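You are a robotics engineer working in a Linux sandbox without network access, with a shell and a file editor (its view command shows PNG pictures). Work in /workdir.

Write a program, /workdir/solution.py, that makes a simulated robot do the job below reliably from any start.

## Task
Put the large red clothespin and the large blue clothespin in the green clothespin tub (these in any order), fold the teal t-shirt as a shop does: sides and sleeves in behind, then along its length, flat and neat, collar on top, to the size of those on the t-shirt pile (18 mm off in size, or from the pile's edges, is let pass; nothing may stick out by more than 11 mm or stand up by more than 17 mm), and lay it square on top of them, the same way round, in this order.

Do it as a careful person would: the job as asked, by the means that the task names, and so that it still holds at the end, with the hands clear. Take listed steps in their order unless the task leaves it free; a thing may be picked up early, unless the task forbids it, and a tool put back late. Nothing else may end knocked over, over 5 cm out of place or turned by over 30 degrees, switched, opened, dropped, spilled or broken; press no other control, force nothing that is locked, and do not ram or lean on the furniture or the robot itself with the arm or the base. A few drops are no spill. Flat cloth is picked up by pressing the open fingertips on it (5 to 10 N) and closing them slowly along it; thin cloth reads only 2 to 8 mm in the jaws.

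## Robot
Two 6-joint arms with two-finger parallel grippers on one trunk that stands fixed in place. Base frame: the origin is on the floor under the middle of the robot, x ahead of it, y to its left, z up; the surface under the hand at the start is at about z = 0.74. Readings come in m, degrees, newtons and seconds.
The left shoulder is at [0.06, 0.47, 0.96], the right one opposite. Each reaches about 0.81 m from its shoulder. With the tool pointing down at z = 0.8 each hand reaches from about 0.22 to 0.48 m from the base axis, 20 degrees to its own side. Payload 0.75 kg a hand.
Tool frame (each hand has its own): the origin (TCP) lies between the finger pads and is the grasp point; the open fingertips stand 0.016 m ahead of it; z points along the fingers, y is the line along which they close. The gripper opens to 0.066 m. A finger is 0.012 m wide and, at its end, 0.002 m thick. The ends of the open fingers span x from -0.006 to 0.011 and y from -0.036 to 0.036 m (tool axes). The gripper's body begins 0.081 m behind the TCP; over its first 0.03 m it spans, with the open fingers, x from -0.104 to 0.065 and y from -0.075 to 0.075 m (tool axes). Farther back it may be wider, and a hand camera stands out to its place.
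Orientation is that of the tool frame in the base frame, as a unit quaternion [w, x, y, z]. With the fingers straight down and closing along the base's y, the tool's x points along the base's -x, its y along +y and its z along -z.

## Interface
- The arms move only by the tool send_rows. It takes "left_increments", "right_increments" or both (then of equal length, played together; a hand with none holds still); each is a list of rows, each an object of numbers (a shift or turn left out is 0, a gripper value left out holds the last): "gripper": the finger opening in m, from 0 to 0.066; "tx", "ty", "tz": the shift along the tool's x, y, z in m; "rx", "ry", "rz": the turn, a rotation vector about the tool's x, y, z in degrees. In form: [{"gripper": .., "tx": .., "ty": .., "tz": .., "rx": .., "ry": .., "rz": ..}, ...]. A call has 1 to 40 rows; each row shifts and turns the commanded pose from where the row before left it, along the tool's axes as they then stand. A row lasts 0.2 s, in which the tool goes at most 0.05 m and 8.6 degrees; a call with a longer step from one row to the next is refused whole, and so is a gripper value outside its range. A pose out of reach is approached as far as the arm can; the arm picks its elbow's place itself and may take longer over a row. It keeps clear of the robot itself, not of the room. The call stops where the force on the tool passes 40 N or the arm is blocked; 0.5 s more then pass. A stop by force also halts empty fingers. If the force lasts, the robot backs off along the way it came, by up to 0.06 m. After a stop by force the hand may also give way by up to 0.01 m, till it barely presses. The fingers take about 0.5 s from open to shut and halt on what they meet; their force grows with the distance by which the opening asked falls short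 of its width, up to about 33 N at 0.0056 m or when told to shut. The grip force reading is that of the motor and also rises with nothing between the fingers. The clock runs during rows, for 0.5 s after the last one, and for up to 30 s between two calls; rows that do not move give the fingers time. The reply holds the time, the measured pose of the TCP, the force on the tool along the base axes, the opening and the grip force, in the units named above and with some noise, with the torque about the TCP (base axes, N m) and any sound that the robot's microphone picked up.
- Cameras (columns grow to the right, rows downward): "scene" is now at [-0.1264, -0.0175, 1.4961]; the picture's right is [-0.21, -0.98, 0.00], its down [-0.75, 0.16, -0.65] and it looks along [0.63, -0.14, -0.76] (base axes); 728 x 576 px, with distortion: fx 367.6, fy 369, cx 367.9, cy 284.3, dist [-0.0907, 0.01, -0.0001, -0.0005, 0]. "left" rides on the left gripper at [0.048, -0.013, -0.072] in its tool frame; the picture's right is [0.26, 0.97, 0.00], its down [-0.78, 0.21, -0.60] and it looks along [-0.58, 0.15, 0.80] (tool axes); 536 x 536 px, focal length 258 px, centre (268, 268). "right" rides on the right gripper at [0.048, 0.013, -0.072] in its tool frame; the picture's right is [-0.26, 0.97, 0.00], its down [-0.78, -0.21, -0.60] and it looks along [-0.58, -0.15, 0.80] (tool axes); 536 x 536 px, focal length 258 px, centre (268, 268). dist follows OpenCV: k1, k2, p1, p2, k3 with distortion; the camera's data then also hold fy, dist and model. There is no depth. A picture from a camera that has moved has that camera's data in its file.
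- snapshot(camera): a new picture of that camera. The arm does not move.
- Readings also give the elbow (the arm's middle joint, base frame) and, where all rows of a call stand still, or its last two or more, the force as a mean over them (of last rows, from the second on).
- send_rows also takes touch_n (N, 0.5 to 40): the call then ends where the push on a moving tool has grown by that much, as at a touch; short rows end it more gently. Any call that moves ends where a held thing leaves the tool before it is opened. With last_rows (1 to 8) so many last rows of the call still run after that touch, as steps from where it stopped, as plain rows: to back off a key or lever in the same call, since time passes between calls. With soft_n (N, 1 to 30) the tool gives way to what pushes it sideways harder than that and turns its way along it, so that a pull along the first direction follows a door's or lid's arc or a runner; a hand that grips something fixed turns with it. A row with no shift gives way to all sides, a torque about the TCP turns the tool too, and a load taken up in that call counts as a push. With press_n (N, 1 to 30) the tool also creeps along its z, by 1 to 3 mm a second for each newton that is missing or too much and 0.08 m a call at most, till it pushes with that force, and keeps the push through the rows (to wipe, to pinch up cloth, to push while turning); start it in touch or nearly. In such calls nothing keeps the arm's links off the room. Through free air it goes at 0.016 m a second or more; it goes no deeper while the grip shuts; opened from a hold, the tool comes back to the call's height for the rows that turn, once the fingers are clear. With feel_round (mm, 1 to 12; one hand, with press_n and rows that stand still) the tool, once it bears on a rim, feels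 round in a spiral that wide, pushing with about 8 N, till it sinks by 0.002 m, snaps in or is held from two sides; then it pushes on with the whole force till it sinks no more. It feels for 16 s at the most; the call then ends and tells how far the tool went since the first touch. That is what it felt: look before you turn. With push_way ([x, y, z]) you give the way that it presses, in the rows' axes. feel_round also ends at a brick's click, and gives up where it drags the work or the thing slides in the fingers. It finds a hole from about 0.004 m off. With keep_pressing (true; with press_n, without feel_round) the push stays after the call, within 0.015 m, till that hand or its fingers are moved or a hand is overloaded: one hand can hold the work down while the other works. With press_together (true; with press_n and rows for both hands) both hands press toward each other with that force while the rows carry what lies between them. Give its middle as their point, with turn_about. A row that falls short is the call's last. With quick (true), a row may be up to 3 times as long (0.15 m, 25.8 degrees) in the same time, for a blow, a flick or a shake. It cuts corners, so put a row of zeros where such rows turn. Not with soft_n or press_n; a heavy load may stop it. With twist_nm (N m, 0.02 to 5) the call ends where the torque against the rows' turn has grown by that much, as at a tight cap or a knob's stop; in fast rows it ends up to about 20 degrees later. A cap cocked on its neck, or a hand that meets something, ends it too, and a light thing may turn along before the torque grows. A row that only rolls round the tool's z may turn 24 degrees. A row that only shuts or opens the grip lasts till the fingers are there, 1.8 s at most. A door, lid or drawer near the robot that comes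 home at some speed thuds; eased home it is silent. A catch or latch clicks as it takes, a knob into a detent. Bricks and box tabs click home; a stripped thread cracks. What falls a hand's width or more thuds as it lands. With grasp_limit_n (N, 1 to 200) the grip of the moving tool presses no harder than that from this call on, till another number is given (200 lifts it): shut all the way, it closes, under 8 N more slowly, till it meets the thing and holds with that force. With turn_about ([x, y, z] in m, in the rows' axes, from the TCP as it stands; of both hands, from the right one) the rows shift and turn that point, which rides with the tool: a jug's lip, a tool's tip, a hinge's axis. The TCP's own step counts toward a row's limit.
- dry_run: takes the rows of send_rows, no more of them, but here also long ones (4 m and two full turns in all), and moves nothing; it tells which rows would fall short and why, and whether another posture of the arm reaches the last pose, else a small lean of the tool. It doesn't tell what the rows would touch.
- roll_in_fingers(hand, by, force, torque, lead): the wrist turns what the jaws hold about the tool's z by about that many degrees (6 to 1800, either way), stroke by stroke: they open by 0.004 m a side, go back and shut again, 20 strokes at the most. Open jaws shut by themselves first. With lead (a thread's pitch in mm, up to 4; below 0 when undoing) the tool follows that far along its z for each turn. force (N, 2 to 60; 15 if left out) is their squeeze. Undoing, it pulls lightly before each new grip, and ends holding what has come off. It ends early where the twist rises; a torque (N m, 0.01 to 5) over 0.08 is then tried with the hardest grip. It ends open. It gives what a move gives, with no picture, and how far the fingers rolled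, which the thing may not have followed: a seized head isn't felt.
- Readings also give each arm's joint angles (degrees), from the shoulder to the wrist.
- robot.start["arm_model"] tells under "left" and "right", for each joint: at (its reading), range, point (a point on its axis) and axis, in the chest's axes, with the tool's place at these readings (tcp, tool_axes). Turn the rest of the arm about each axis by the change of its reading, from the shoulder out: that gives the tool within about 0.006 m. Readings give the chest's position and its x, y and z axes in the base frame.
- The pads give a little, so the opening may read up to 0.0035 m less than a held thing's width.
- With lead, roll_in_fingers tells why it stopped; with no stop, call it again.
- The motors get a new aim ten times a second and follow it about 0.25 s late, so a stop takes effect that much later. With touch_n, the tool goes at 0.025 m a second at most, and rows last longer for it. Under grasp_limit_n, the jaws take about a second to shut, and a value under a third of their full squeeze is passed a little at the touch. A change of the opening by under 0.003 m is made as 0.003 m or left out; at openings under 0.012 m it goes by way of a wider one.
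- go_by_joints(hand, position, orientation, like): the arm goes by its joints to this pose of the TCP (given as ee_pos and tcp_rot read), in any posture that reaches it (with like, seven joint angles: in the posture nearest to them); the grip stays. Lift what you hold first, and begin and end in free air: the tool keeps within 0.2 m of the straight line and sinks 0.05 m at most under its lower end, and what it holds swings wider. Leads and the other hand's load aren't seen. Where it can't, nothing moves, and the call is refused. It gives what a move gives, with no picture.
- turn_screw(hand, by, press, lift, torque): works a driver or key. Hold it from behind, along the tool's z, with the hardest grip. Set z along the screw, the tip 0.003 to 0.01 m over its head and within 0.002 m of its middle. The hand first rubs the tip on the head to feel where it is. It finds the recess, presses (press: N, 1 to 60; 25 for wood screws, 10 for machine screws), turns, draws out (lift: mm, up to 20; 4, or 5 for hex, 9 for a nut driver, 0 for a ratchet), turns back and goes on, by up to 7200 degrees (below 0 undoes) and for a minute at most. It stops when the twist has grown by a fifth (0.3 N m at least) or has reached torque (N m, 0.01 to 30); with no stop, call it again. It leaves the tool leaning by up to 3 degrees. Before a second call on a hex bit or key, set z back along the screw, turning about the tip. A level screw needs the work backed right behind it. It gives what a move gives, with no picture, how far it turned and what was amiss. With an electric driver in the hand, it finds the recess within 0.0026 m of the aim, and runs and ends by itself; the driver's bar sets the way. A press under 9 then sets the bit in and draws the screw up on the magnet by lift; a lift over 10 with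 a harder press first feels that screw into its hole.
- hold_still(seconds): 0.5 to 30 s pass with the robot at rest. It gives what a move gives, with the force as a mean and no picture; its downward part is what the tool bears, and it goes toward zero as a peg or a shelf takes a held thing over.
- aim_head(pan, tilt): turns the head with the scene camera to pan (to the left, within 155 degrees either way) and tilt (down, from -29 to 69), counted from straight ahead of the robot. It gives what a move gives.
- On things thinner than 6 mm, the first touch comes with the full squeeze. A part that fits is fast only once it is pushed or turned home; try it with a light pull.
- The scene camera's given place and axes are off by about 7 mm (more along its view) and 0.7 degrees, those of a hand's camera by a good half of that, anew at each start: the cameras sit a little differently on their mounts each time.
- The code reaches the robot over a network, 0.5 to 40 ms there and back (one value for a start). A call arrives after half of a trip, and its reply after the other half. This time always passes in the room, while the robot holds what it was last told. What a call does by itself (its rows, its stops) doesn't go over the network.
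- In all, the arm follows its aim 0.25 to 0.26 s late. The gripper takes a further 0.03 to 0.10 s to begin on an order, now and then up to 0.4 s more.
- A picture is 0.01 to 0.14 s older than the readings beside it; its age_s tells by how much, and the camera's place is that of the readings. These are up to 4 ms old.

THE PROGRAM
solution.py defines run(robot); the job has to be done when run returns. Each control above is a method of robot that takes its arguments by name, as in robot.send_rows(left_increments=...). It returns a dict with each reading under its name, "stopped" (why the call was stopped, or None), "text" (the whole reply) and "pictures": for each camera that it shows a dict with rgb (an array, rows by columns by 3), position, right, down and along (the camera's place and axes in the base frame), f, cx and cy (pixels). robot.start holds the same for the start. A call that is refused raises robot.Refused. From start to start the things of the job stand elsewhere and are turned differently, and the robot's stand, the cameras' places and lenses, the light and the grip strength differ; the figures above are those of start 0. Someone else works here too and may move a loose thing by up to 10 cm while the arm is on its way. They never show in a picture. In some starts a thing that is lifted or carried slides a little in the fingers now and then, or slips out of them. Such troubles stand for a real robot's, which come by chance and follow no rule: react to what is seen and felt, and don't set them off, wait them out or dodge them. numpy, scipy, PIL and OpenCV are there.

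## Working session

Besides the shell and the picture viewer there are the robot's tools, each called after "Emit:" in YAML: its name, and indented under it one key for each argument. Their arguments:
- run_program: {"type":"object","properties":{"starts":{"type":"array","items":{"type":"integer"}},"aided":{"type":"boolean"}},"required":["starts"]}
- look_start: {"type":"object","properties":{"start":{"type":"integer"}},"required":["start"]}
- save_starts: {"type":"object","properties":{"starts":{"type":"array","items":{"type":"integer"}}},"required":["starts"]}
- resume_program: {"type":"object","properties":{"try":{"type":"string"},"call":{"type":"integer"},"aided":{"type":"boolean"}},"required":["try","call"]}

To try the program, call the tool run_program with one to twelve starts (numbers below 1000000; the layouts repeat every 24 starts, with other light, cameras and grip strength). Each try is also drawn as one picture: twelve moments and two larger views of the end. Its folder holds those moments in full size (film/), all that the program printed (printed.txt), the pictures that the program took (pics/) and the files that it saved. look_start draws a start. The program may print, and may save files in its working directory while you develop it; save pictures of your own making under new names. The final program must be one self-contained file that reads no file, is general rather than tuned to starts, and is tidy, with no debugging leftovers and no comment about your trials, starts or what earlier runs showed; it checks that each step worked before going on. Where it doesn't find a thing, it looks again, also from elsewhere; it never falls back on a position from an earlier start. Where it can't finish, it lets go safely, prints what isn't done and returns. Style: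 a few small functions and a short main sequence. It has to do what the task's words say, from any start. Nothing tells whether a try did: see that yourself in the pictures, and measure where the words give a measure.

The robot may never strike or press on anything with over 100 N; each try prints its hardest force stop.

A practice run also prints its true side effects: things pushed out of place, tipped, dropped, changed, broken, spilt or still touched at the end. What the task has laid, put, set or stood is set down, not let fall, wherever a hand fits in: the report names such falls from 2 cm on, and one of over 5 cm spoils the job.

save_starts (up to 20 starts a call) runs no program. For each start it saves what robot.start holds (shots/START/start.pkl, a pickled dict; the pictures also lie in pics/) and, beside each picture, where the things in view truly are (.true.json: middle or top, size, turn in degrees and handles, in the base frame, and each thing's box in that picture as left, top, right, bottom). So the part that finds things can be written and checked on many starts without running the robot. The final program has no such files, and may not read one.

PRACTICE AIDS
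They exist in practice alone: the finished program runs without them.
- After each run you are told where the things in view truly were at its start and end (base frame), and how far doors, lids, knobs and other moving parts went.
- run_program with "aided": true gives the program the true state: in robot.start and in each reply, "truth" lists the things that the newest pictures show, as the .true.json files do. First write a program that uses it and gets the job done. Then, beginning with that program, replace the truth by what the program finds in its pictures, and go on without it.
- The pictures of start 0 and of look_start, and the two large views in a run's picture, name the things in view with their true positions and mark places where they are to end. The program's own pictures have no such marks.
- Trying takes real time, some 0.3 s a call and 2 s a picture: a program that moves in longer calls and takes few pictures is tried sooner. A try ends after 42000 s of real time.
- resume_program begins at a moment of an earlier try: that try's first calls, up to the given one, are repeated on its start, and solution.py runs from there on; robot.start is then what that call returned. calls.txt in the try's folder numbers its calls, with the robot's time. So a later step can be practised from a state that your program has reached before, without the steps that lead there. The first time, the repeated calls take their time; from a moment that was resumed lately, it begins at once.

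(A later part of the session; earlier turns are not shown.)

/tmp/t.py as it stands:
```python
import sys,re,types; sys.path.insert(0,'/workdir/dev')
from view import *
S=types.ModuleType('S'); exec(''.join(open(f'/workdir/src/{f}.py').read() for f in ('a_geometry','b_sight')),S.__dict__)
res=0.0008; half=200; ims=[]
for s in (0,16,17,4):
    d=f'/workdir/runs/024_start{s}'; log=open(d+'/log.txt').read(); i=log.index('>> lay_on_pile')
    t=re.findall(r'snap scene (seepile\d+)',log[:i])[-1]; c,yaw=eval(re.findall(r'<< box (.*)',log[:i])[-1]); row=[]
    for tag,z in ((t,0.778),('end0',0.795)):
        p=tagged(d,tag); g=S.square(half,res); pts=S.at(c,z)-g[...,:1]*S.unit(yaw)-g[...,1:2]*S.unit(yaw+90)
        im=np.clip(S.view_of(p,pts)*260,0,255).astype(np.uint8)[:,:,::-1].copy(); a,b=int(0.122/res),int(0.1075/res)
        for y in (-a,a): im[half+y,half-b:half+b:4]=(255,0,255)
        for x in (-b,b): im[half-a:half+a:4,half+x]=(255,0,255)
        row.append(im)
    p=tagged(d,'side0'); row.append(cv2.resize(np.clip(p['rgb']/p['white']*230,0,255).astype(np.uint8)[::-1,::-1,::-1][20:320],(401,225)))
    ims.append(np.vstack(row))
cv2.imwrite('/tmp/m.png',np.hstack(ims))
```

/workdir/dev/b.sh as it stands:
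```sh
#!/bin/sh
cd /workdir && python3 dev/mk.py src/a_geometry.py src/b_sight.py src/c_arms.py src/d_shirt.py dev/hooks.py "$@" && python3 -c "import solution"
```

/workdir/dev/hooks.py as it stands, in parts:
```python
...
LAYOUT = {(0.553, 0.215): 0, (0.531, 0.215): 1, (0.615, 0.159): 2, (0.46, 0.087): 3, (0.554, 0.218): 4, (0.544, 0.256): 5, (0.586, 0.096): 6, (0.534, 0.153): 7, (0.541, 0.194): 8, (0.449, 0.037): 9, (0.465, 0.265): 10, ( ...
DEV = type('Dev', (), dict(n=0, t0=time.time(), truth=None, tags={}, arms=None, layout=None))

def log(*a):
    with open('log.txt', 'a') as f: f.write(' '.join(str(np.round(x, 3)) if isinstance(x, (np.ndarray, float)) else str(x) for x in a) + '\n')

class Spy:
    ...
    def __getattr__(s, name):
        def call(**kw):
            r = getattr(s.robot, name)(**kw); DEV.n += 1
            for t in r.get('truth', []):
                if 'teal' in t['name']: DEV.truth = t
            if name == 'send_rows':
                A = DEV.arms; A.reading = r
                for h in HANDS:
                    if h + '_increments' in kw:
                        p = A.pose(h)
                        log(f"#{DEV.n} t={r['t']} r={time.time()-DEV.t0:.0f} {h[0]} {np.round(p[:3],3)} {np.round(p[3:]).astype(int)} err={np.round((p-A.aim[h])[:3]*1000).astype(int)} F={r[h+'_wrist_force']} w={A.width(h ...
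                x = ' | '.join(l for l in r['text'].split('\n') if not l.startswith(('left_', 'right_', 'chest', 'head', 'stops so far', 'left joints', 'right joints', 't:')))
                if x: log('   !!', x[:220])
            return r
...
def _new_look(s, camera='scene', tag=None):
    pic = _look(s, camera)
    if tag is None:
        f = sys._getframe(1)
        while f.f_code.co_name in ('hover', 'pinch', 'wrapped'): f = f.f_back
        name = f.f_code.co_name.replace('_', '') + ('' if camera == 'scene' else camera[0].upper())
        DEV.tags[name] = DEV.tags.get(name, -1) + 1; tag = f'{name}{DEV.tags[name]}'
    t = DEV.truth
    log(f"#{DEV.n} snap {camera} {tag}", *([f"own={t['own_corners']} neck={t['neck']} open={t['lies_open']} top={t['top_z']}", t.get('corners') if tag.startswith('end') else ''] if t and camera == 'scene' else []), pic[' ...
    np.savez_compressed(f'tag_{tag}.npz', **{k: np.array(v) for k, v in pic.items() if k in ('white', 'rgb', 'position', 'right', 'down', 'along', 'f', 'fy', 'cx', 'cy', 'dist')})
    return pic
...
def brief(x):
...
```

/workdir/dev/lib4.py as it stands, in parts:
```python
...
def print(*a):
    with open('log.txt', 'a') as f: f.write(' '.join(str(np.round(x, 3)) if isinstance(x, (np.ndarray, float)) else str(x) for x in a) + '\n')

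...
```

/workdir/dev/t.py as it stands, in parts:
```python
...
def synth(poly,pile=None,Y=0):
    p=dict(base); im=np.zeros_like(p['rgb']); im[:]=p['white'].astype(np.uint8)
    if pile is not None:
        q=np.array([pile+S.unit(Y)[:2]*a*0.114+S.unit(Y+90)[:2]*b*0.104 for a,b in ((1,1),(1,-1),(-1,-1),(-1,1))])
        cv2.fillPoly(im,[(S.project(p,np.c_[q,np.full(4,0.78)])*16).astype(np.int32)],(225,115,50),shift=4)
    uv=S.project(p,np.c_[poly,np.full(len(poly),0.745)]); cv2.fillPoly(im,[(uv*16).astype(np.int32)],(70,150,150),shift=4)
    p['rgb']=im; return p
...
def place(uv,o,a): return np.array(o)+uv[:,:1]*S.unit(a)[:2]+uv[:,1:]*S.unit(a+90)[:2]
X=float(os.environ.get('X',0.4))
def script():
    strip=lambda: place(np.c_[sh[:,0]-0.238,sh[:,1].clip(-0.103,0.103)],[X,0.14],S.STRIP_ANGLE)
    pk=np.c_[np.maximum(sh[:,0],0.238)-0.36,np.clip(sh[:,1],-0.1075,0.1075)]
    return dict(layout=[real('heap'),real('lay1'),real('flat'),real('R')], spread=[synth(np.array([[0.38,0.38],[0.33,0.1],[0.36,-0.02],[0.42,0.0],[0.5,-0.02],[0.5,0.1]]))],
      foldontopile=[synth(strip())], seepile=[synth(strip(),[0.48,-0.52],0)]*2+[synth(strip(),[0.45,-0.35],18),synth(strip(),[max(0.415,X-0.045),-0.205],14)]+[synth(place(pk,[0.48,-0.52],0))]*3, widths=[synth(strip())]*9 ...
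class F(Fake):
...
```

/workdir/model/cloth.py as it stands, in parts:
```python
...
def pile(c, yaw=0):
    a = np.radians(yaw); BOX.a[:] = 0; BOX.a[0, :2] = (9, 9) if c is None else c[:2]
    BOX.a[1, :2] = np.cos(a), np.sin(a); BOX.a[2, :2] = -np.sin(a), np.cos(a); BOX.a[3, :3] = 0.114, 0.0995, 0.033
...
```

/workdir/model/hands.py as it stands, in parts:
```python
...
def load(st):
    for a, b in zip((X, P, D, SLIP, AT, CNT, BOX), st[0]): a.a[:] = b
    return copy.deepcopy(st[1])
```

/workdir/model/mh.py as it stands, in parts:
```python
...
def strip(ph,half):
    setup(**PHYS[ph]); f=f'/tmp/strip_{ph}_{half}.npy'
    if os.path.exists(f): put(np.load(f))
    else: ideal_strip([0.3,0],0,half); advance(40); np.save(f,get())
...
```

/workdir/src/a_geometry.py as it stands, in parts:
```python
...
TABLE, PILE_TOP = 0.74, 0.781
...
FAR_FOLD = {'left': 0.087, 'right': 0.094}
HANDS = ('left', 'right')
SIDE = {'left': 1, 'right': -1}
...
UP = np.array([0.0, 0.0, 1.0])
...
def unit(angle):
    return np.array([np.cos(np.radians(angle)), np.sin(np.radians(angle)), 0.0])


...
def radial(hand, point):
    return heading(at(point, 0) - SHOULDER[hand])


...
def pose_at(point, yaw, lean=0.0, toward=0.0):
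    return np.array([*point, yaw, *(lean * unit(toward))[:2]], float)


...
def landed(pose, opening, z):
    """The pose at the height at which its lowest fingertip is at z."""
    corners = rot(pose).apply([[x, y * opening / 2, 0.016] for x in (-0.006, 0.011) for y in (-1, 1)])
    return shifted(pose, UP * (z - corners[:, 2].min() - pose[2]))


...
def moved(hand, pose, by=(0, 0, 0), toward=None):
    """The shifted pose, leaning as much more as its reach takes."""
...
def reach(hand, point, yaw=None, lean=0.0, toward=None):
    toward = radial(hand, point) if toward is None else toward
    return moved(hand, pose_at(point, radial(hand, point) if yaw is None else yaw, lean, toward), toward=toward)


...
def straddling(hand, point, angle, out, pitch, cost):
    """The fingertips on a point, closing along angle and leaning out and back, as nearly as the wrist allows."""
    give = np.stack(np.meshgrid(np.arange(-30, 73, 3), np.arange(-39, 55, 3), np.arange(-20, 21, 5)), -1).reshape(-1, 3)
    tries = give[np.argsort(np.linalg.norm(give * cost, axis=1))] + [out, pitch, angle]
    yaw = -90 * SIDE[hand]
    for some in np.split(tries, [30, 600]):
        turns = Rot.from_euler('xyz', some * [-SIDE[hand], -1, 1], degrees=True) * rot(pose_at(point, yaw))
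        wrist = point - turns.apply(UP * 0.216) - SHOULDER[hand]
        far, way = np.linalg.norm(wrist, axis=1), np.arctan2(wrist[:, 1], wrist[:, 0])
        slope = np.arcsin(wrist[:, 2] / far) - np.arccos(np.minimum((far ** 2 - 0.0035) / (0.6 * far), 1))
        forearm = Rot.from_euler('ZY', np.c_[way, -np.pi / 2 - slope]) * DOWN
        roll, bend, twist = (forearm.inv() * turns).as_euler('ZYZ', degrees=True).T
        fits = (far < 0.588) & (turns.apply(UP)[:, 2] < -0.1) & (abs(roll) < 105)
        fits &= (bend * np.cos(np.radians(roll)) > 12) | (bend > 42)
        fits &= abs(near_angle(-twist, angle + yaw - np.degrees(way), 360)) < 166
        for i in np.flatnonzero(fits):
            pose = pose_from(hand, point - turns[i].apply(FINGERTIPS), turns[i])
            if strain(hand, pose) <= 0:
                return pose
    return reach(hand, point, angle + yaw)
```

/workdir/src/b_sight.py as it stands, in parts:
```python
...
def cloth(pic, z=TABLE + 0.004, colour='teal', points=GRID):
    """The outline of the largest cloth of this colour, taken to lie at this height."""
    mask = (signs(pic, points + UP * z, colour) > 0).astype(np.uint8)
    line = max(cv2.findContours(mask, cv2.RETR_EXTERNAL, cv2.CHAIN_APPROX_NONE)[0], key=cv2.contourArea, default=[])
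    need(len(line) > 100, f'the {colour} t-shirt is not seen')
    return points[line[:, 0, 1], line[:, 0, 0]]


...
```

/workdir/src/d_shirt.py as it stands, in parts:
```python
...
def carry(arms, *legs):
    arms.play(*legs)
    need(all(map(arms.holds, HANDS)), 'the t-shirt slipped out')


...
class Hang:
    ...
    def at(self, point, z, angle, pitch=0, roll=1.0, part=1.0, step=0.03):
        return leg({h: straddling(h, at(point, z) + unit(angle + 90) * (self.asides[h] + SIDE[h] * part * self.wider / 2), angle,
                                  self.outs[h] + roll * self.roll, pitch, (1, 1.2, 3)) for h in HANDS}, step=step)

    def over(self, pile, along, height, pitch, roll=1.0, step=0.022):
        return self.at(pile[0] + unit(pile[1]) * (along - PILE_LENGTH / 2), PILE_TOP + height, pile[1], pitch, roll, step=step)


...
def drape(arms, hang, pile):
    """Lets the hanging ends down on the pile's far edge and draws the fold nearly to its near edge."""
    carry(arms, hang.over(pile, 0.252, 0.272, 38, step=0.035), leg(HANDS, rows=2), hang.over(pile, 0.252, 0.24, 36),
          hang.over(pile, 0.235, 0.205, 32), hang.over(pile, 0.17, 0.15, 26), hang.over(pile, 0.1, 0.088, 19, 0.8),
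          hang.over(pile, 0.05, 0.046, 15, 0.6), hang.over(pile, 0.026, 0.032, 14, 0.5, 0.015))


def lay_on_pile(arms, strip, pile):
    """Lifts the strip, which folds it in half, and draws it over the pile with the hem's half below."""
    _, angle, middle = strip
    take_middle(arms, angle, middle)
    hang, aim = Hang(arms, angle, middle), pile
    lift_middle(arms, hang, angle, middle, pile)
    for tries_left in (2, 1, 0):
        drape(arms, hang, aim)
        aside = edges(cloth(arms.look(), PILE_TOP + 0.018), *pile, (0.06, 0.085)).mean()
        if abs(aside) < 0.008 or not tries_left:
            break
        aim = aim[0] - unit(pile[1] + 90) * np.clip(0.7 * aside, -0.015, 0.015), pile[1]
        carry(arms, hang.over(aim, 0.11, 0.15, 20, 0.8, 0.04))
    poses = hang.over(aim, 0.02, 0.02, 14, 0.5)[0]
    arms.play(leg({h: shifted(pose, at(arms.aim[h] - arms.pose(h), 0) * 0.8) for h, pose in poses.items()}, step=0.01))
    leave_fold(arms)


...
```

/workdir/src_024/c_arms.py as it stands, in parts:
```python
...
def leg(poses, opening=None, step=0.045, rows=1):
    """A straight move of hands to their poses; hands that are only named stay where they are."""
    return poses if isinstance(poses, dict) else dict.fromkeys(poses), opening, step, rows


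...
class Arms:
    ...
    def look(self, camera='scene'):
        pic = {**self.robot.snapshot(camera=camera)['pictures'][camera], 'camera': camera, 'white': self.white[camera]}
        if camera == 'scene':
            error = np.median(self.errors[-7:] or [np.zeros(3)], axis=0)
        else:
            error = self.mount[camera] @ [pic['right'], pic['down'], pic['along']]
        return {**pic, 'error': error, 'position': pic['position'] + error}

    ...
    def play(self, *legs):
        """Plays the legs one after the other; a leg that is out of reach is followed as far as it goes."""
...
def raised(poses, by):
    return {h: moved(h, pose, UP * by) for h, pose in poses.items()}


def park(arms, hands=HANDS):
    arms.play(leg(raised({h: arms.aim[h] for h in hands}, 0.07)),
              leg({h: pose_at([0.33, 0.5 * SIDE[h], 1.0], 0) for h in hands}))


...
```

```bash
cd /workdir && python3 - <<'E'
def sub(f,a,b):
    s=open(f).read(); assert s.count(a)==1,(f,a,s.count(a)); open(f,'w').write(s.replace(a,b))
D='src/d_shirt.py'
sub(D,"hang.over(pile, 0.05, 0.046, 15, 0.6), hang.over(pile, 0.026, 0.032, 14, 0.5, 0.015))","hang.over(pile, 0.055, 0.048, 15, 0.6), hang.over(pile, 0.03, 0.028, 14, 0.5, 0.015))")
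sub(D,"""        aside = edges(cloth(arms.look(), PILE_TOP + 0.018), *pile, (0.06, 0.085)).mean()
""","""        outline = cloth(arms.look(), PILE_TOP + 0.018)
        aside = edges(outline, *pile, (0.06, 0.085)).mean()
""")
sub(D,"""    poses = hang.over(aim, 0.02, 0.02, 14, 0.5)[0]
""","""    short = edges(outline, pile[0], pile[1] - 90, (0.03, 0.045, 0.06))[:, 0].min() + 0.095
    poses = hang.over(aim, 0.03 - np.clip(short, 0, 0.04), 0.023, 14, 0.5)[0]
""")
H='dev/hooks.py'
sub(H,"""                if 'teal' in t['name']: DEV.truth = t
""","""                if 'teal' in t['name']: DEV.truth = t
                if 'folded' in t['name']: DEV.pile[t['name'].split()[1]] = t
""")
sub(H,"layout=None))","layout=None, pile={}))")
sub(H,"""    np.savez_compressed(""","""    if camera == 'scene' and DEV.pile and not tag.startswith(('find', 'overtub', 'layout', 'spread', 'take', 'foldsides')):
        log('   PILE', tag, {k: {a: b for a, b in v.items() if a in ('centre', 'top', 'middle', 'yaw')} for k, v in DEV.pile.items()})
    np.savez_compressed(""")
E
python3 - <<'E'
import json
for t in json.load(open('/workdir/shots/0/pics/000_scene.true.json'))['things']:
    if 'shirt' in t['name']: print(t)
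E
cat > dev/x.py <<'E'

def experiment():
    global STRIP_WIDTH, GRIP_SPAN, attempt, leave_fold, edges
    L = DEV.layout; k = {0: 0, 1: 1, 3: 2, 4: 3, 5: 4, 6: 5, 23: 6, 10: 7, 15: 8, 16: 9, 17: 10, 7: 11}.get(L, 0)
    STRIP_WIDTH, GRIP_SPAN = ((0.18, 0.086), (0.19, 0.086), (0.2, 0.086), (0.18, 0.108))[k % 4]
    for h in HANDS: FAR_FOLD[h] += (STRIP_WIDTH - 0.19) / 2
    log('VARIANT', STRIP_WIDTH, GRIP_SPAN)
    _edges, _leave = edges, leave_fold
    def edges(*a):
        e = _edges(*a); log('   edges', sys._getframe(1).f_code.co_name, (e * 1000).astype(int).tolist()); return e
    def packet(arms, pile, tag):
        o = cloth(arms.look('scene', tag), PILE_TOP + 0.014)
        e = _edges(o, pile[0], pile[1], (-0.1, -0.05, 0, 0.05, 0.085)); f = _edges(o, pile[0], pile[1] - 90, (-0.08, -0.055, 0, 0.055, 0.08))
        log('PACKET', tag, 'R', (e[:, 0] * 1000).astype(int), 'L', (e[:, 1] * 1000).astype(int), 'near', (f[:, 0] * 1000).astype(int), 'far', (f[:, 1] * 1000).astype(int))
    def side_views(arms, pile, n):
        c, yaw = pile
        with suppress(Miss):
            P = {h: pose_at(at(c + unit(yaw + 90) * s * 0.3, 0.778), yaw - 90 * s, 28, yaw - 90 * s) for h, s in SIDE.items()}
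            arms.play(leg({h: moved(h, p, UP * 0.1) for h, p in P.items()}, 0.066), leg({h: moved(h, p) for h, p in P.items()}))
            arms.look('left', f'sideL{n}'); arms.look('right', f'sideR{n}')
            park(arms)
    def pat(arms, pile, spots, turn):
        c, yaw = pile; legs = []
        for u, v in spots:
            p = reach('right', at(c + unit(yaw) * u + unit(yaw + 90) * v, 0.8), yaw + turn)
            legs += [leg({'right': landed(p, 0.066, 0.835)}, 0.066), leg({'right': landed(p, 0.066, 0.783)}, step=0.02), leg(['right']), leg({'right': landed(p, 0.066, 0.835)})]
        arms.play(leg(raised(legs[0][0], 0.05)), *legs)
        arms.play(leg(raised(legs[0][0], 0.07)))
    def leave_fold(arms):
        f = sys._getframe(1).f_locals; pile = f['pile']; log('HANG', brief(f['hang']))
        packet(arms, pile, 'pulled')
        _leave(arms); packet(arms, pile, 'end0'); side_views(arms, pile, 0)
        pat(arms, pile, [(-0.1, -0.045), (-0.1, 0.045), (-0.08, 0)], 0); arms.look('scene', 'pat0')
        pat(arms, pile, [(-0.05, -0.08), (0.04, -0.085), (0.04, 0.085), (-0.05, 0.08)], 90); arms.look('scene', 'pat1')
        pat(arms, pile, [(-0.04, 0), (0.02, 0)], 0); park(arms, ['right']); packet(arms, pile, 'end1'); side_views(arms, pile, 1)
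    _attempt = attempt
    def attempt(arms, tries, step, *args):
        return _attempt(arms, 1 if step.__name__ == 'fold_onto_pile' else tries, step, *args)
E
python3 - <<'E'
f='/workdir/dev/t.py'; s=open(f).read()
s=s.replace("clip(-0.103,0.103)","clip(-0.095,0.095)").replace("widths=[synth(strip())]*9,","foldsides=[synth(strip())]*9, layonpile=[synth(place(pk,[max(0.415,X-0.045)+0.015,-0.2],14))]*4,")
s=s.replace("X=float(os.environ.get('X',0.4))","X=float(os.environ.get('X',0.405))")
open(f,'w').write(s)
E
sh dev/b.sh dev/x.py && for X in 0.405 0.425 0.465; do echo X $X; X=$X python3 dev/t.py 0 | cut -c1-120 | awk '{k=$1} k!=p||n<3{print; if(k!=p)n=0} {n++; p=k}'; grep -E "HANG|edges|PACKET|MISS" /tmp/dry/log.txt | cut -c1-200; done
```

```text
{'name': 'teal t-shirt', 'centre': [0.483, -0.173, 0.768], 'corners': [[0.382, -0.202, 0.742], [0.463, -0.311, 0.766], [0.597, -0.217, 0.742], [0.514, -0.021, 0.77]], 'top_z': 0.819, 'own_corners': [[0.485, -0.216, 0.743], [0.425, -0.2, 0.741], [0.506, -0.033, 0.741], [0.524, -0.251, 0.745]], 'lies_open': 0.22, 'neck': [0.539, -0.223, 0.742], 'box': [320, 253, 434, 314]}
X 0.405
WRIST left [ 0.465 -0.169  0.998] [33.  6. -9.] t 176.0
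WRIST left [ 0.489 -0.165  1.016] [ 136.    3. -111.] t 176.2
WRIST left [ 0.513 -0.161  1.035] [ 172.    8. -148.] t 176.4
FAR right [0.404 0.069 0.792] 0.598
LOW right [0.404 0.069 0.792] 0.726
FAR right [0.404 0.069 0.773] 0.603
LOW right [0.404 0.069 0.773] 0.707
FAR right [0.404 0.069 0.753] 0.61
WRIST right [0.404 0.069 0.753] [ -81.   81. -173.] t 277.2
LOW right [0.404 0.069 0.753] 0.687
LOW right [0.404 0.054 0.754] 0.692
LOW right [0.405 0.038 0.755] 0.688
WRIST right [0.404 0.003 0.759] [ -57.   74. -179.] t 278.6
LOW right [0.404 0.003 0.759] 0.732
WRIST right [ 0.405 -0.005  0.76 ] [-50.  74. 175.] t 278.8
0 286.7
<< table_edges [0.226, 0.514]
   edges fold_sides [[-98, 96], [-98, 94]]
   edges fold_sides [[-98, 96], [-98, 94]]
   edges fold_sides [[-98, 96], [-98, 94]]
   edges fold_sides [[-98, 96], [-98, 94]]
   edges strip_of [[-96, 96], [-95, 96]]
   edges lay_on_pile [[-77, 124], [-52, 93]]
   edges lay_on_pile [[-77, 124], [-52, 93]]
   edges lay_on_pile [[-77, 124], [-52, 93]]
   edges lay_on_pile [[-133, 93], [-132, 88], [-133, 75]]
HANG {'asides': {'left': 0.04, 'right': -0.046}, 'outs': {'left': 32.0, 'right': 40.811}, 'roll': 22, 'wider': 0.013}
PACKET pulled R [-75 -76 -75 -75 -35] L [127 127 127 128  81] near [-144 -145 -144 -145 -144] far [82 75 74 66 51]
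PACKET end0 R [-75 -76 -75 -75 -35] L [127 127 127 128  81] near [-144 -145 -144 -145 -144] far [82 75 74 66 51]
PACKET end1 R [-75 -76 -75 -75 -35] L [127 127 127 128  81] near [-144 -145 -144 -145 -144] far [82 75 74 66 51]
X 0.425
CLOSE 0.017 153.7 [0.46  0.159 0.842]
CLOSE 0.018 153.9 [0.466 0.143 0.834]
CLOSE 0.018 154.1 [0.466 0.143 0.81 ]
WRIST left [ 0.465 -0.169  0.998] [33.  6. -8.] t 176.2
WRIST left [ 0.489 -0.165  1.016] [ 135.    3. -111.] t 176.4
WRIST left [ 0.513 -0.161  1.035] [ 172.    8. -148.] t 176.6
FAR right [0.404 0.069 0.792] 0.598
LOW right [0.404 0.069 0.792] 0.726
FAR right [0.404 0.069 0.773] 0.603
LOW right [0.404 0.069 0.773] 0.707
FAR right [0.404 0.069 0.753] 0.61
WRIST right [0.404 0.069 0.753] [ -81.   81. -173.] t 277.4
LOW right [0.404 0.069 0.753] 0.687
LOW right [0.404 0.054 0.754] 0.692
LOW right [0.405 0.038 0.755] 0.688
WRIST right [0.404 0.003 0.759] [ -57.   74. -179.] t 278.8
LOW right [0.404 0.003 0.759] 0.732
WRIST right [ 0.405 -0.005  0.76 ] [-50.  74. 175.] t 279.0
0 286.9
<< table_edges [0.226, 0.514]
   edges fold_sides [[-77, 112], [-77, 112]]
   edges fold_sides [[-77, 112], [-77, 112]]
   edges fold_sides [[-77, 112], [-77, 112]]
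   edges fold_sides [[-77, 112], [-77, 112]]
   edges strip_of [[-95, 95], [-95, 95]]
   edges lay_on_pile [[-77, 124], [-52, 93]]
   edges lay_on_pile [[-77, 124], [-52, 93]]
   edges lay_on_pile [[-77, 124], [-52, 93]]
   edges lay_on_pile [[-133, 93], [-132, 88], [-133, 75]]
HANG {'asides': {'left': 0.04, 'right': -0.046}, 'outs': {'left': 26.0, 'right': 37.57}, 'roll': 22, 'wider': 0.013}
PACKET pulled R [-75 -76 -75 -75 -35] L [127 127 127 128  81] near [-144 -145 -144 -145 -144] far [82 75 74 66 51]
PACKET end0 R [-75 -76 -75 -75 -35] L [127 127 127 128  81] near [-144 -145 -144 -145 -144] far [82 75 74 66 51]
PACKET end1 R [-75 -76 -75 -75 -35] L [127 127 127 128  81] near [-144 -145 -144 -145 -144] far [82 75 74 66 51]
X 0.465
WRIST right [ 0.462 -0.128  0.944] [-80.  55. 174.] t 274.8
WRIST right [ 0.45  -0.088  0.93 ] [ -82.   60. -178.] t 275.0
WRIST right [ 0.439 -0.049  0.915] [ -83.   65. -171.] t 275.2
FAR right [0.404 0.069 0.792] 0.598
LOW right [0.404 0.069 0.792] 0.726
FAR right [0.404 0.069 0.773] 0.603
LOW right [0.404 0.069 0.773] 0.707
FAR right [0.404 0.069 0.753] 0.61
WRIST right [0.404 0.069 0.753] [ -81.   81. -173.] t 277.0
LOW right [0.404 0.069 0.753] 0.687
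LOW right [0.404 0.054 0.754] 0.692
LOW right [0.405 0.038 0.755] 0.688
WRIST right [0.404 0.003 0.759] [ -57.   74. -179.] t 278.4
LOW right [0.404 0.003 0.759] 0.732
WRIST right [ 0.405 -0.005  0.76 ] [-50.  74. 175.] t 278.6
0 286.5
<< table_edges [0.226, 0.514]
   edges fold_sides [[-39, 152], [-39, 152]]
   edges fold_sides [[-39, 152], [-39, 152]]
   edges fold_sides [[-39, 152], [-39, 152]]
   edges fold_sides [[-39, 152], [-39, 152]]
   edges strip_of [[-94, 96], [-95, 96]]
   edges lay_on_pile [[-77, 125], [-49, 96]]
   edges lay_on_pile [[-77, 125], [-49, 96]]
   edges lay_on_pile [[-77, 125], [-49, 96]]
   edges lay_on_pile [[-132, 93], [-132, 85], [-132, 75]]
HANG {'asides': {'left': 0.06, 'right': -0.066}, 'outs': {'left': 8.0, 'right': 43.53}, 'roll': 22, 'wider': 0.013}
PACKET pulled R [-72 -74 -73 -71 -33] L [129 129 129 129  83] near [-148 -149 -148 -149 -148] far [78 69 71 62 47]
PACKET end0 R [-72 -74 -73 -71 -33] L [129 129 129 129  83] near [-148 -149 -148 -149 -148] far [78 69 71 62 47]
PACKET end1 R [-72 -74 -73 -71 -33] L [129 129 129 129  83] near [-148 -149 -148 -149 -148] far [78 69 71 62 47]
```

```bash
cd /workdir && X=0.405 python3 dev/t.py 0 >/dev/null; grep -E "<< box|>> push|>> lay_on|seepile" /tmp/dry/log.txt | cut -c1-170; grep -E "<< box|>> push|>> lay_on" runs/024_start{17,7,10}/log.txt | cut -c1-150; python3 - <<'E'
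import json,glob
for n in range(24):
  for t in json.load(open(f'/workdir/shots/{n}/pics/000_scene.true.json'))['things']:
    if 'folded' in t['name']: print(n,t); break
  if n>3: break
E
```

```text
#5 snap scene seepile0 own=[[0.485, -0.216, 0.743], [0.425, -0.2, 0.741], [0.506, -0.033, 0.741], [0.524, -0.251, 0.745]] neck=[0.539, -0.223, 0.742] open=0.22 top=0.819 
#58 snap scene seepile1 own=[[0.485, -0.216, 0.743], [0.425, -0.2, 0.741], [0.506, -0.033, 0.741], [0.524, -0.251, 0.745]] neck=[0.539, -0.223, 0.742] open=0.22 top=0.819
<< box [[0.478, -0.519, 0.0], 0.0]
>> push_pile [[[0.478, -0.519, 0.0], 0.0], [[0.452, -0.348, 0.0], 17.363], 15]
#61 snap scene seepile2 own=[[0.485, -0.216, 0.743], [0.425, -0.2, 0.741], [0.506, -0.033, 0.741], [0.524, -0.251, 0.745]] neck=[0.539, -0.223, 0.742] open=0.22 top=0.819
<< box [[0.451, -0.35, 0.0], 18.217]
>> push_pile [[[0.451, -0.35, 0.0], 18.217], [[0.41, -0.204, 0.0], 14], 15]
#65 snap scene seepile3 own=[[0.485, -0.216, 0.743], [0.425, -0.2, 0.741], [0.506, -0.033, 0.741], [0.524, -0.251, 0.745]] neck=[0.539, -0.223, 0.742] open=0.22 top=0.819
<< box [[0.415, -0.204, 0.0], 14.036]
>> lay_on_pile [['[..]', -80.073, [0.403, 0.131, 0.0]], [[0.415, -0.204, 0.0], 14.036]]
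>> push_pile [[[0.415, -0.204, 0.0], 14.036], [[0.459, -0.372, 0.0], 15.684], 22]
#103 snap scene seepile4 own=[[0.485, -0.216, 0.743], [0.425, -0.2, 0.741], [0.506, -0.033, 0.741], [0.524, -0.251, 0.745]] neck=[0.539, -0.223, 0.742] open=0.22 top=0.81
<< box [[0.44, -0.486, 0.0], 0.0]
>> push_pile [[[0.44, -0.486, 0.0], 0.0], [[0.478, -0.519, 0.0], 0.0], 22]
#106 snap scene seepile5 own=[[0.485, -0.216, 0.743], [0.425, -0.2, 0.741], [0.506, -0.033, 0.741], [0.524, -0.251, 0.745]] neck=[0.539, -0.223, 0.742] open=0.22 top=0.81
<< box [[0.44, -0.486, 0.0], 0.0]
>> push_pile [[[0.44, -0.486, 0.0], 0.0], [[0.478, -0.519, 0.0], 0.0], 22]
#109 snap scene seepile6 own=[[0.485, -0.216, 0.743], [0.425, -0.2, 0.741], [0.506, -0.033, 0.741], [0.524, -0.251, 0.745]] neck=[0.539, -0.223, 0.742] open=0.22 top=0.81
<< box [[0.44, -0.486, 0.0], 0.0]
>> push_pile [[[0.44, -0.486, 0.0], 0.0], [[0.478, -0.519, 0.0], 0.0], 22]
#112 snap scene seepile7 own=[[0.485, -0.216, 0.743], [0.425, -0.2, 0.741], [0.506, -0.033, 0.741], [0.524, -0.251, 0.745]] neck=[0.539, -0.223, 0.742] open=0.22 top=0.81
<< box [[0.427, -0.084, 0.0], 0.0]
>> push_pile [[[0.427, -0.084, 0.0], 0.0], [[0.455, -0.322, 0.0], 13.374], 22]
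#116 snap scene seepile8 own=[[0.485, -0.216, 0.743], [0.425, -0.2, 0.741], [0.506, -0.033, 0.741], [0.524, -0.251, 0.745]] neck=[0.539, -0.223, 0.742] open=0.22 top=0.81
<< box [[0.427, -0.084, 0.0], 0.0]
runs/024_start17/log.txt:<< box [[0.441, -0.528, 0.0], 0.0]
runs/024_start17/log.txt:>> push_pile [[[0.441, -0.528, 0.0], 0.0], [[0.435, -0.352, 0.0], 4.067], 15]
runs/024_start17/log.txt:<< box [[0.433, -0.35, 0.0], 4.185]
runs/024_start17/log.txt:>> push_pile [[[0.433, -0.35, 0.0], 4.185], [[0.41, -0.208, 0.0], 14], 15]
runs/024_start17/log.txt:<< box [[0.408, -0.21, 0.0], 15.524]
runs/024_start17/log.txt:>> lay_on_pile [['[..]', -77.394, [0.447, 0.137, 0.0]], [[0.408, -0.21, 0.0], 15.524]]
runs/024_start17/log.txt:>> push_pile [[[0.408, -0.21, 0.0], 15.524], [[0.438, -0.382, 0.0], 3.983], 22]
runs/024_start17/log.txt:<< box [[0.434, -0.367, 0.0], -5.102]
runs/024_start17/log.txt:>> push_pile [[[0.434, -0.367, 0.0], -5.102], [[0.441, -0.528, 0.0], 0.0], 22]
runs/024_start17/log.txt:<< box [[0.433, -0.509, 0.0], -9.462]
runs/024_start7/log.txt:<< box [[0.558, -0.577, 0.0], 16.144]
runs/024_start7/log.txt:>> push_pile [[[0.558, -0.577, 0.0], 16.144], [[0.481, -0.392, 0.0], 28.993], 15]
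runs/024_start7/log.txt:<< box [[0.498, -0.406, 0.0], 27.072]
runs/024_start7/log.txt:>> push_pile [[[0.498, -0.406, 0.0], 27.072], [[0.448, -0.312, 0.0], 28.132], 15]
runs/024_start7/log.txt:<< box [[0.454, -0.315, 0.0], 29.055]
runs/024_start7/log.txt:>> push_pile [[[0.454, -0.315, 0.0], 29.055], [[0.41, -0.212, 0.0], 14], 15]
runs/024_start7/log.txt:<< box [[0.414, -0.221, 0.0], 15.945]
runs/024_start7/log.txt:>> lay_on_pile [['[..]', -78.338, [0.446, 0.134, 0.0]], [[0.414, -0.221, 0.0], 15.945]]
runs/024_start7/log.txt:>> push_pile [[[0.414, -0.221, 0.0], 15.945], [[0.487, -0.403, 0.0], 27.872], 22]
runs/024_start7/log.txt:<< box [[0.481, -0.383, 0.0], 17.103]
runs/024_start7/log.txt:>> push_pile [[[0.481, -0.383, 0.0], 17.103], [[0.521, -0.482, 0.0], 26.504], 22]
runs/024_start7/log.txt:<< box [[0.508, -0.463, 0.0], 15.945]
runs/024_start7/log.txt:>> push_pile [[[0.508, -0.463, 0.0], 15.945], [[0.558, -0.577, 0.0], 16.144], 22]
runs/024_start7/log.txt:<< box [[0.533, -0.558, 0.0], 6.17]
runs/024_start7/log.txt:>> push_pile [[[0.533, -0.558, 0.0], 6.17], [[0.558, -0.577, 0.0], 16.144], 22]
runs/024_start7/log.txt:<< box [[0.533, -0.558, 0.0], 6.009]
runs/024_start7/log.txt:>> push_pile [[[0.533, -0.558, 0.0], 6.009], [[0.558, -0.577, 0.0], 16.144], 22]
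runs/024_start7/log.txt:<< box [[0.533, -0.558, 0.0], 6.009]
runs/024_start10/log.txt:<< box [[0.373, -0.454, 0.0], 18.435]
runs/024_start10/log.txt:>> push_pile [[[0.373, -0.454, 0.0], 18.435], [[0.39, -0.314, 0.0], -32.666], 15]
runs/024_start10/log.txt:<< box [[0.39, -0.327, 0.0], -28.072]
runs/024_start10/log.txt:>> push_pile [[[0.39, -0.327, 0.0], -28.072], [[0.41, -0.198, 0.0], 14], 15]
runs/024_start10/log.txt:<< box [[0.399, -0.209, 0.0], 10.784]
runs/024_start10/log.txt:>> lay_on_pile [['[..]', -78.174, [0.396, 0.145, 0.0]], [[0.399, -0.209, 0.0], 10.784]]
runs/024_start10/log.txt:>> push_pile [[[0.399, -0.209, 0.0], 10.784], [[0.38, -0.342, 0.0], -26.756], 22]
runs/024_start10/log.txt:<< box [[0.354, -0.335, 0.0], -28.768]
runs/024_start10/log.txt:>> push_pile [[[0.354, -0.335, 0.0], -28.768], [[0.373, -0.454, 0.0], 18.435], 22]
runs/024_start10/log.txt:<< box [[0.345, -0.446, 0.0], 2.643]
```

```bash
cd /workdir && python3 - <<'E'
def sub(f,a,b):
    s=open(f).read(); assert s.count(a)==1,(f,a,s.count(a)); open(f,'w').write(s.replace(a,b))
sub('src/d_shirt.py',"carry(arms, hang.over(aim, 0.11, 0.15, 20, 0.8, 0.04))","carry(arms, hang.over(aim, 0.1, 0.13, 20, 0.8, 0.04), hang.over(aim, 0.18, 0.21, 31, step=0.04))")
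sub('dev/hooks.py',"{a: b for a, b in v.items() if a in ('centre', 'top', 'middle', 'yaw')}","[b for a, b in v.items() if a not in ('name', 'box', 'size')]")
E
sh dev/b.sh dev/x.py && X=0.405 python3 dev/t.py 0 | head -8
```

```text
WRIST left [ 0.49  -0.161  1.021] [ 6.  8. 25.] t 176.4
WRIST left [ 0.506 -0.159  1.032] [104.   1. -75.] t 176.6
WRIST left [ 0.521 -0.158  1.042] [ 177.    7. -151.] t 176.8
WRIST left [ 0.537 -0.157  1.053] [-180.   12. -157.] t 177.0
WRIST left [ 0.537 -0.157  1.053] [-180.   12. -157.] t 177.2
WRIST left [ 0.537 -0.157  1.053] [-180.   12. -157.] t 177.4
WRIST left [ 0.537 -0.157  1.037] [-180.   13. -157.] t 177.6
WRIST left [ 0.537 -0.157  1.021] [-180.   13. -157.] t 177.8
```

```bash
cd /workdir && python3 - <<'E'
def sub(f,a,b):
    s=open(f).read(); assert s.count(a)==1,(f,a,s.count(a)); open(f,'w').write(s.replace(a,b))
sub('src/a_geometry.py',"    return reach(hand, point, angle + yaw)\n","    return straddling(hand, point - unit(radial(hand, point)) * 0.004, angle, out, pitch, cost)\n")
E
sh dev/b.sh dev/x.py && time (for X in 0.405 0.43; do X=$X python3 dev/t.py 0 | head -8; done)
```

```text
WRIST right [ 0.462 -0.128  0.944] [-80.  55. 174.] t 274.8
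WRIST right [ 0.45  -0.088  0.93 ] [ -82.   60. -178.] t 275.0
WRIST right [ 0.439 -0.049  0.915] [ -83.   65. -171.] t 275.2
FAR right [0.404 0.069 0.792] 0.598
LOW right [0.404 0.069 0.792] 0.726
FAR right [0.404 0.069 0.773] 0.603
LOW right [0.404 0.069 0.773] 0.707
FAR right [0.404 0.069 0.753] 0.61
CLOSE 0.015 153.7 [0.465 0.159 0.842]
WRIST right [ 0.462 -0.128  0.944] [-80.  55. 174.] t 275.2
WRIST right [ 0.45  -0.088  0.93 ] [ -82.   60. -178.] t 275.4
WRIST right [ 0.439 -0.049  0.915] [ -83.   65. -171.] t 275.6
FAR right [0.404 0.069 0.792] 0.598
LOW right [0.404 0.069 0.792] 0.726
FAR right [0.404 0.069 0.773] 0.603
LOW right [0.404 0.069 0.773] 0.707
real	0m8.224s
user	0m8.026s
sys	0m0.688s
```

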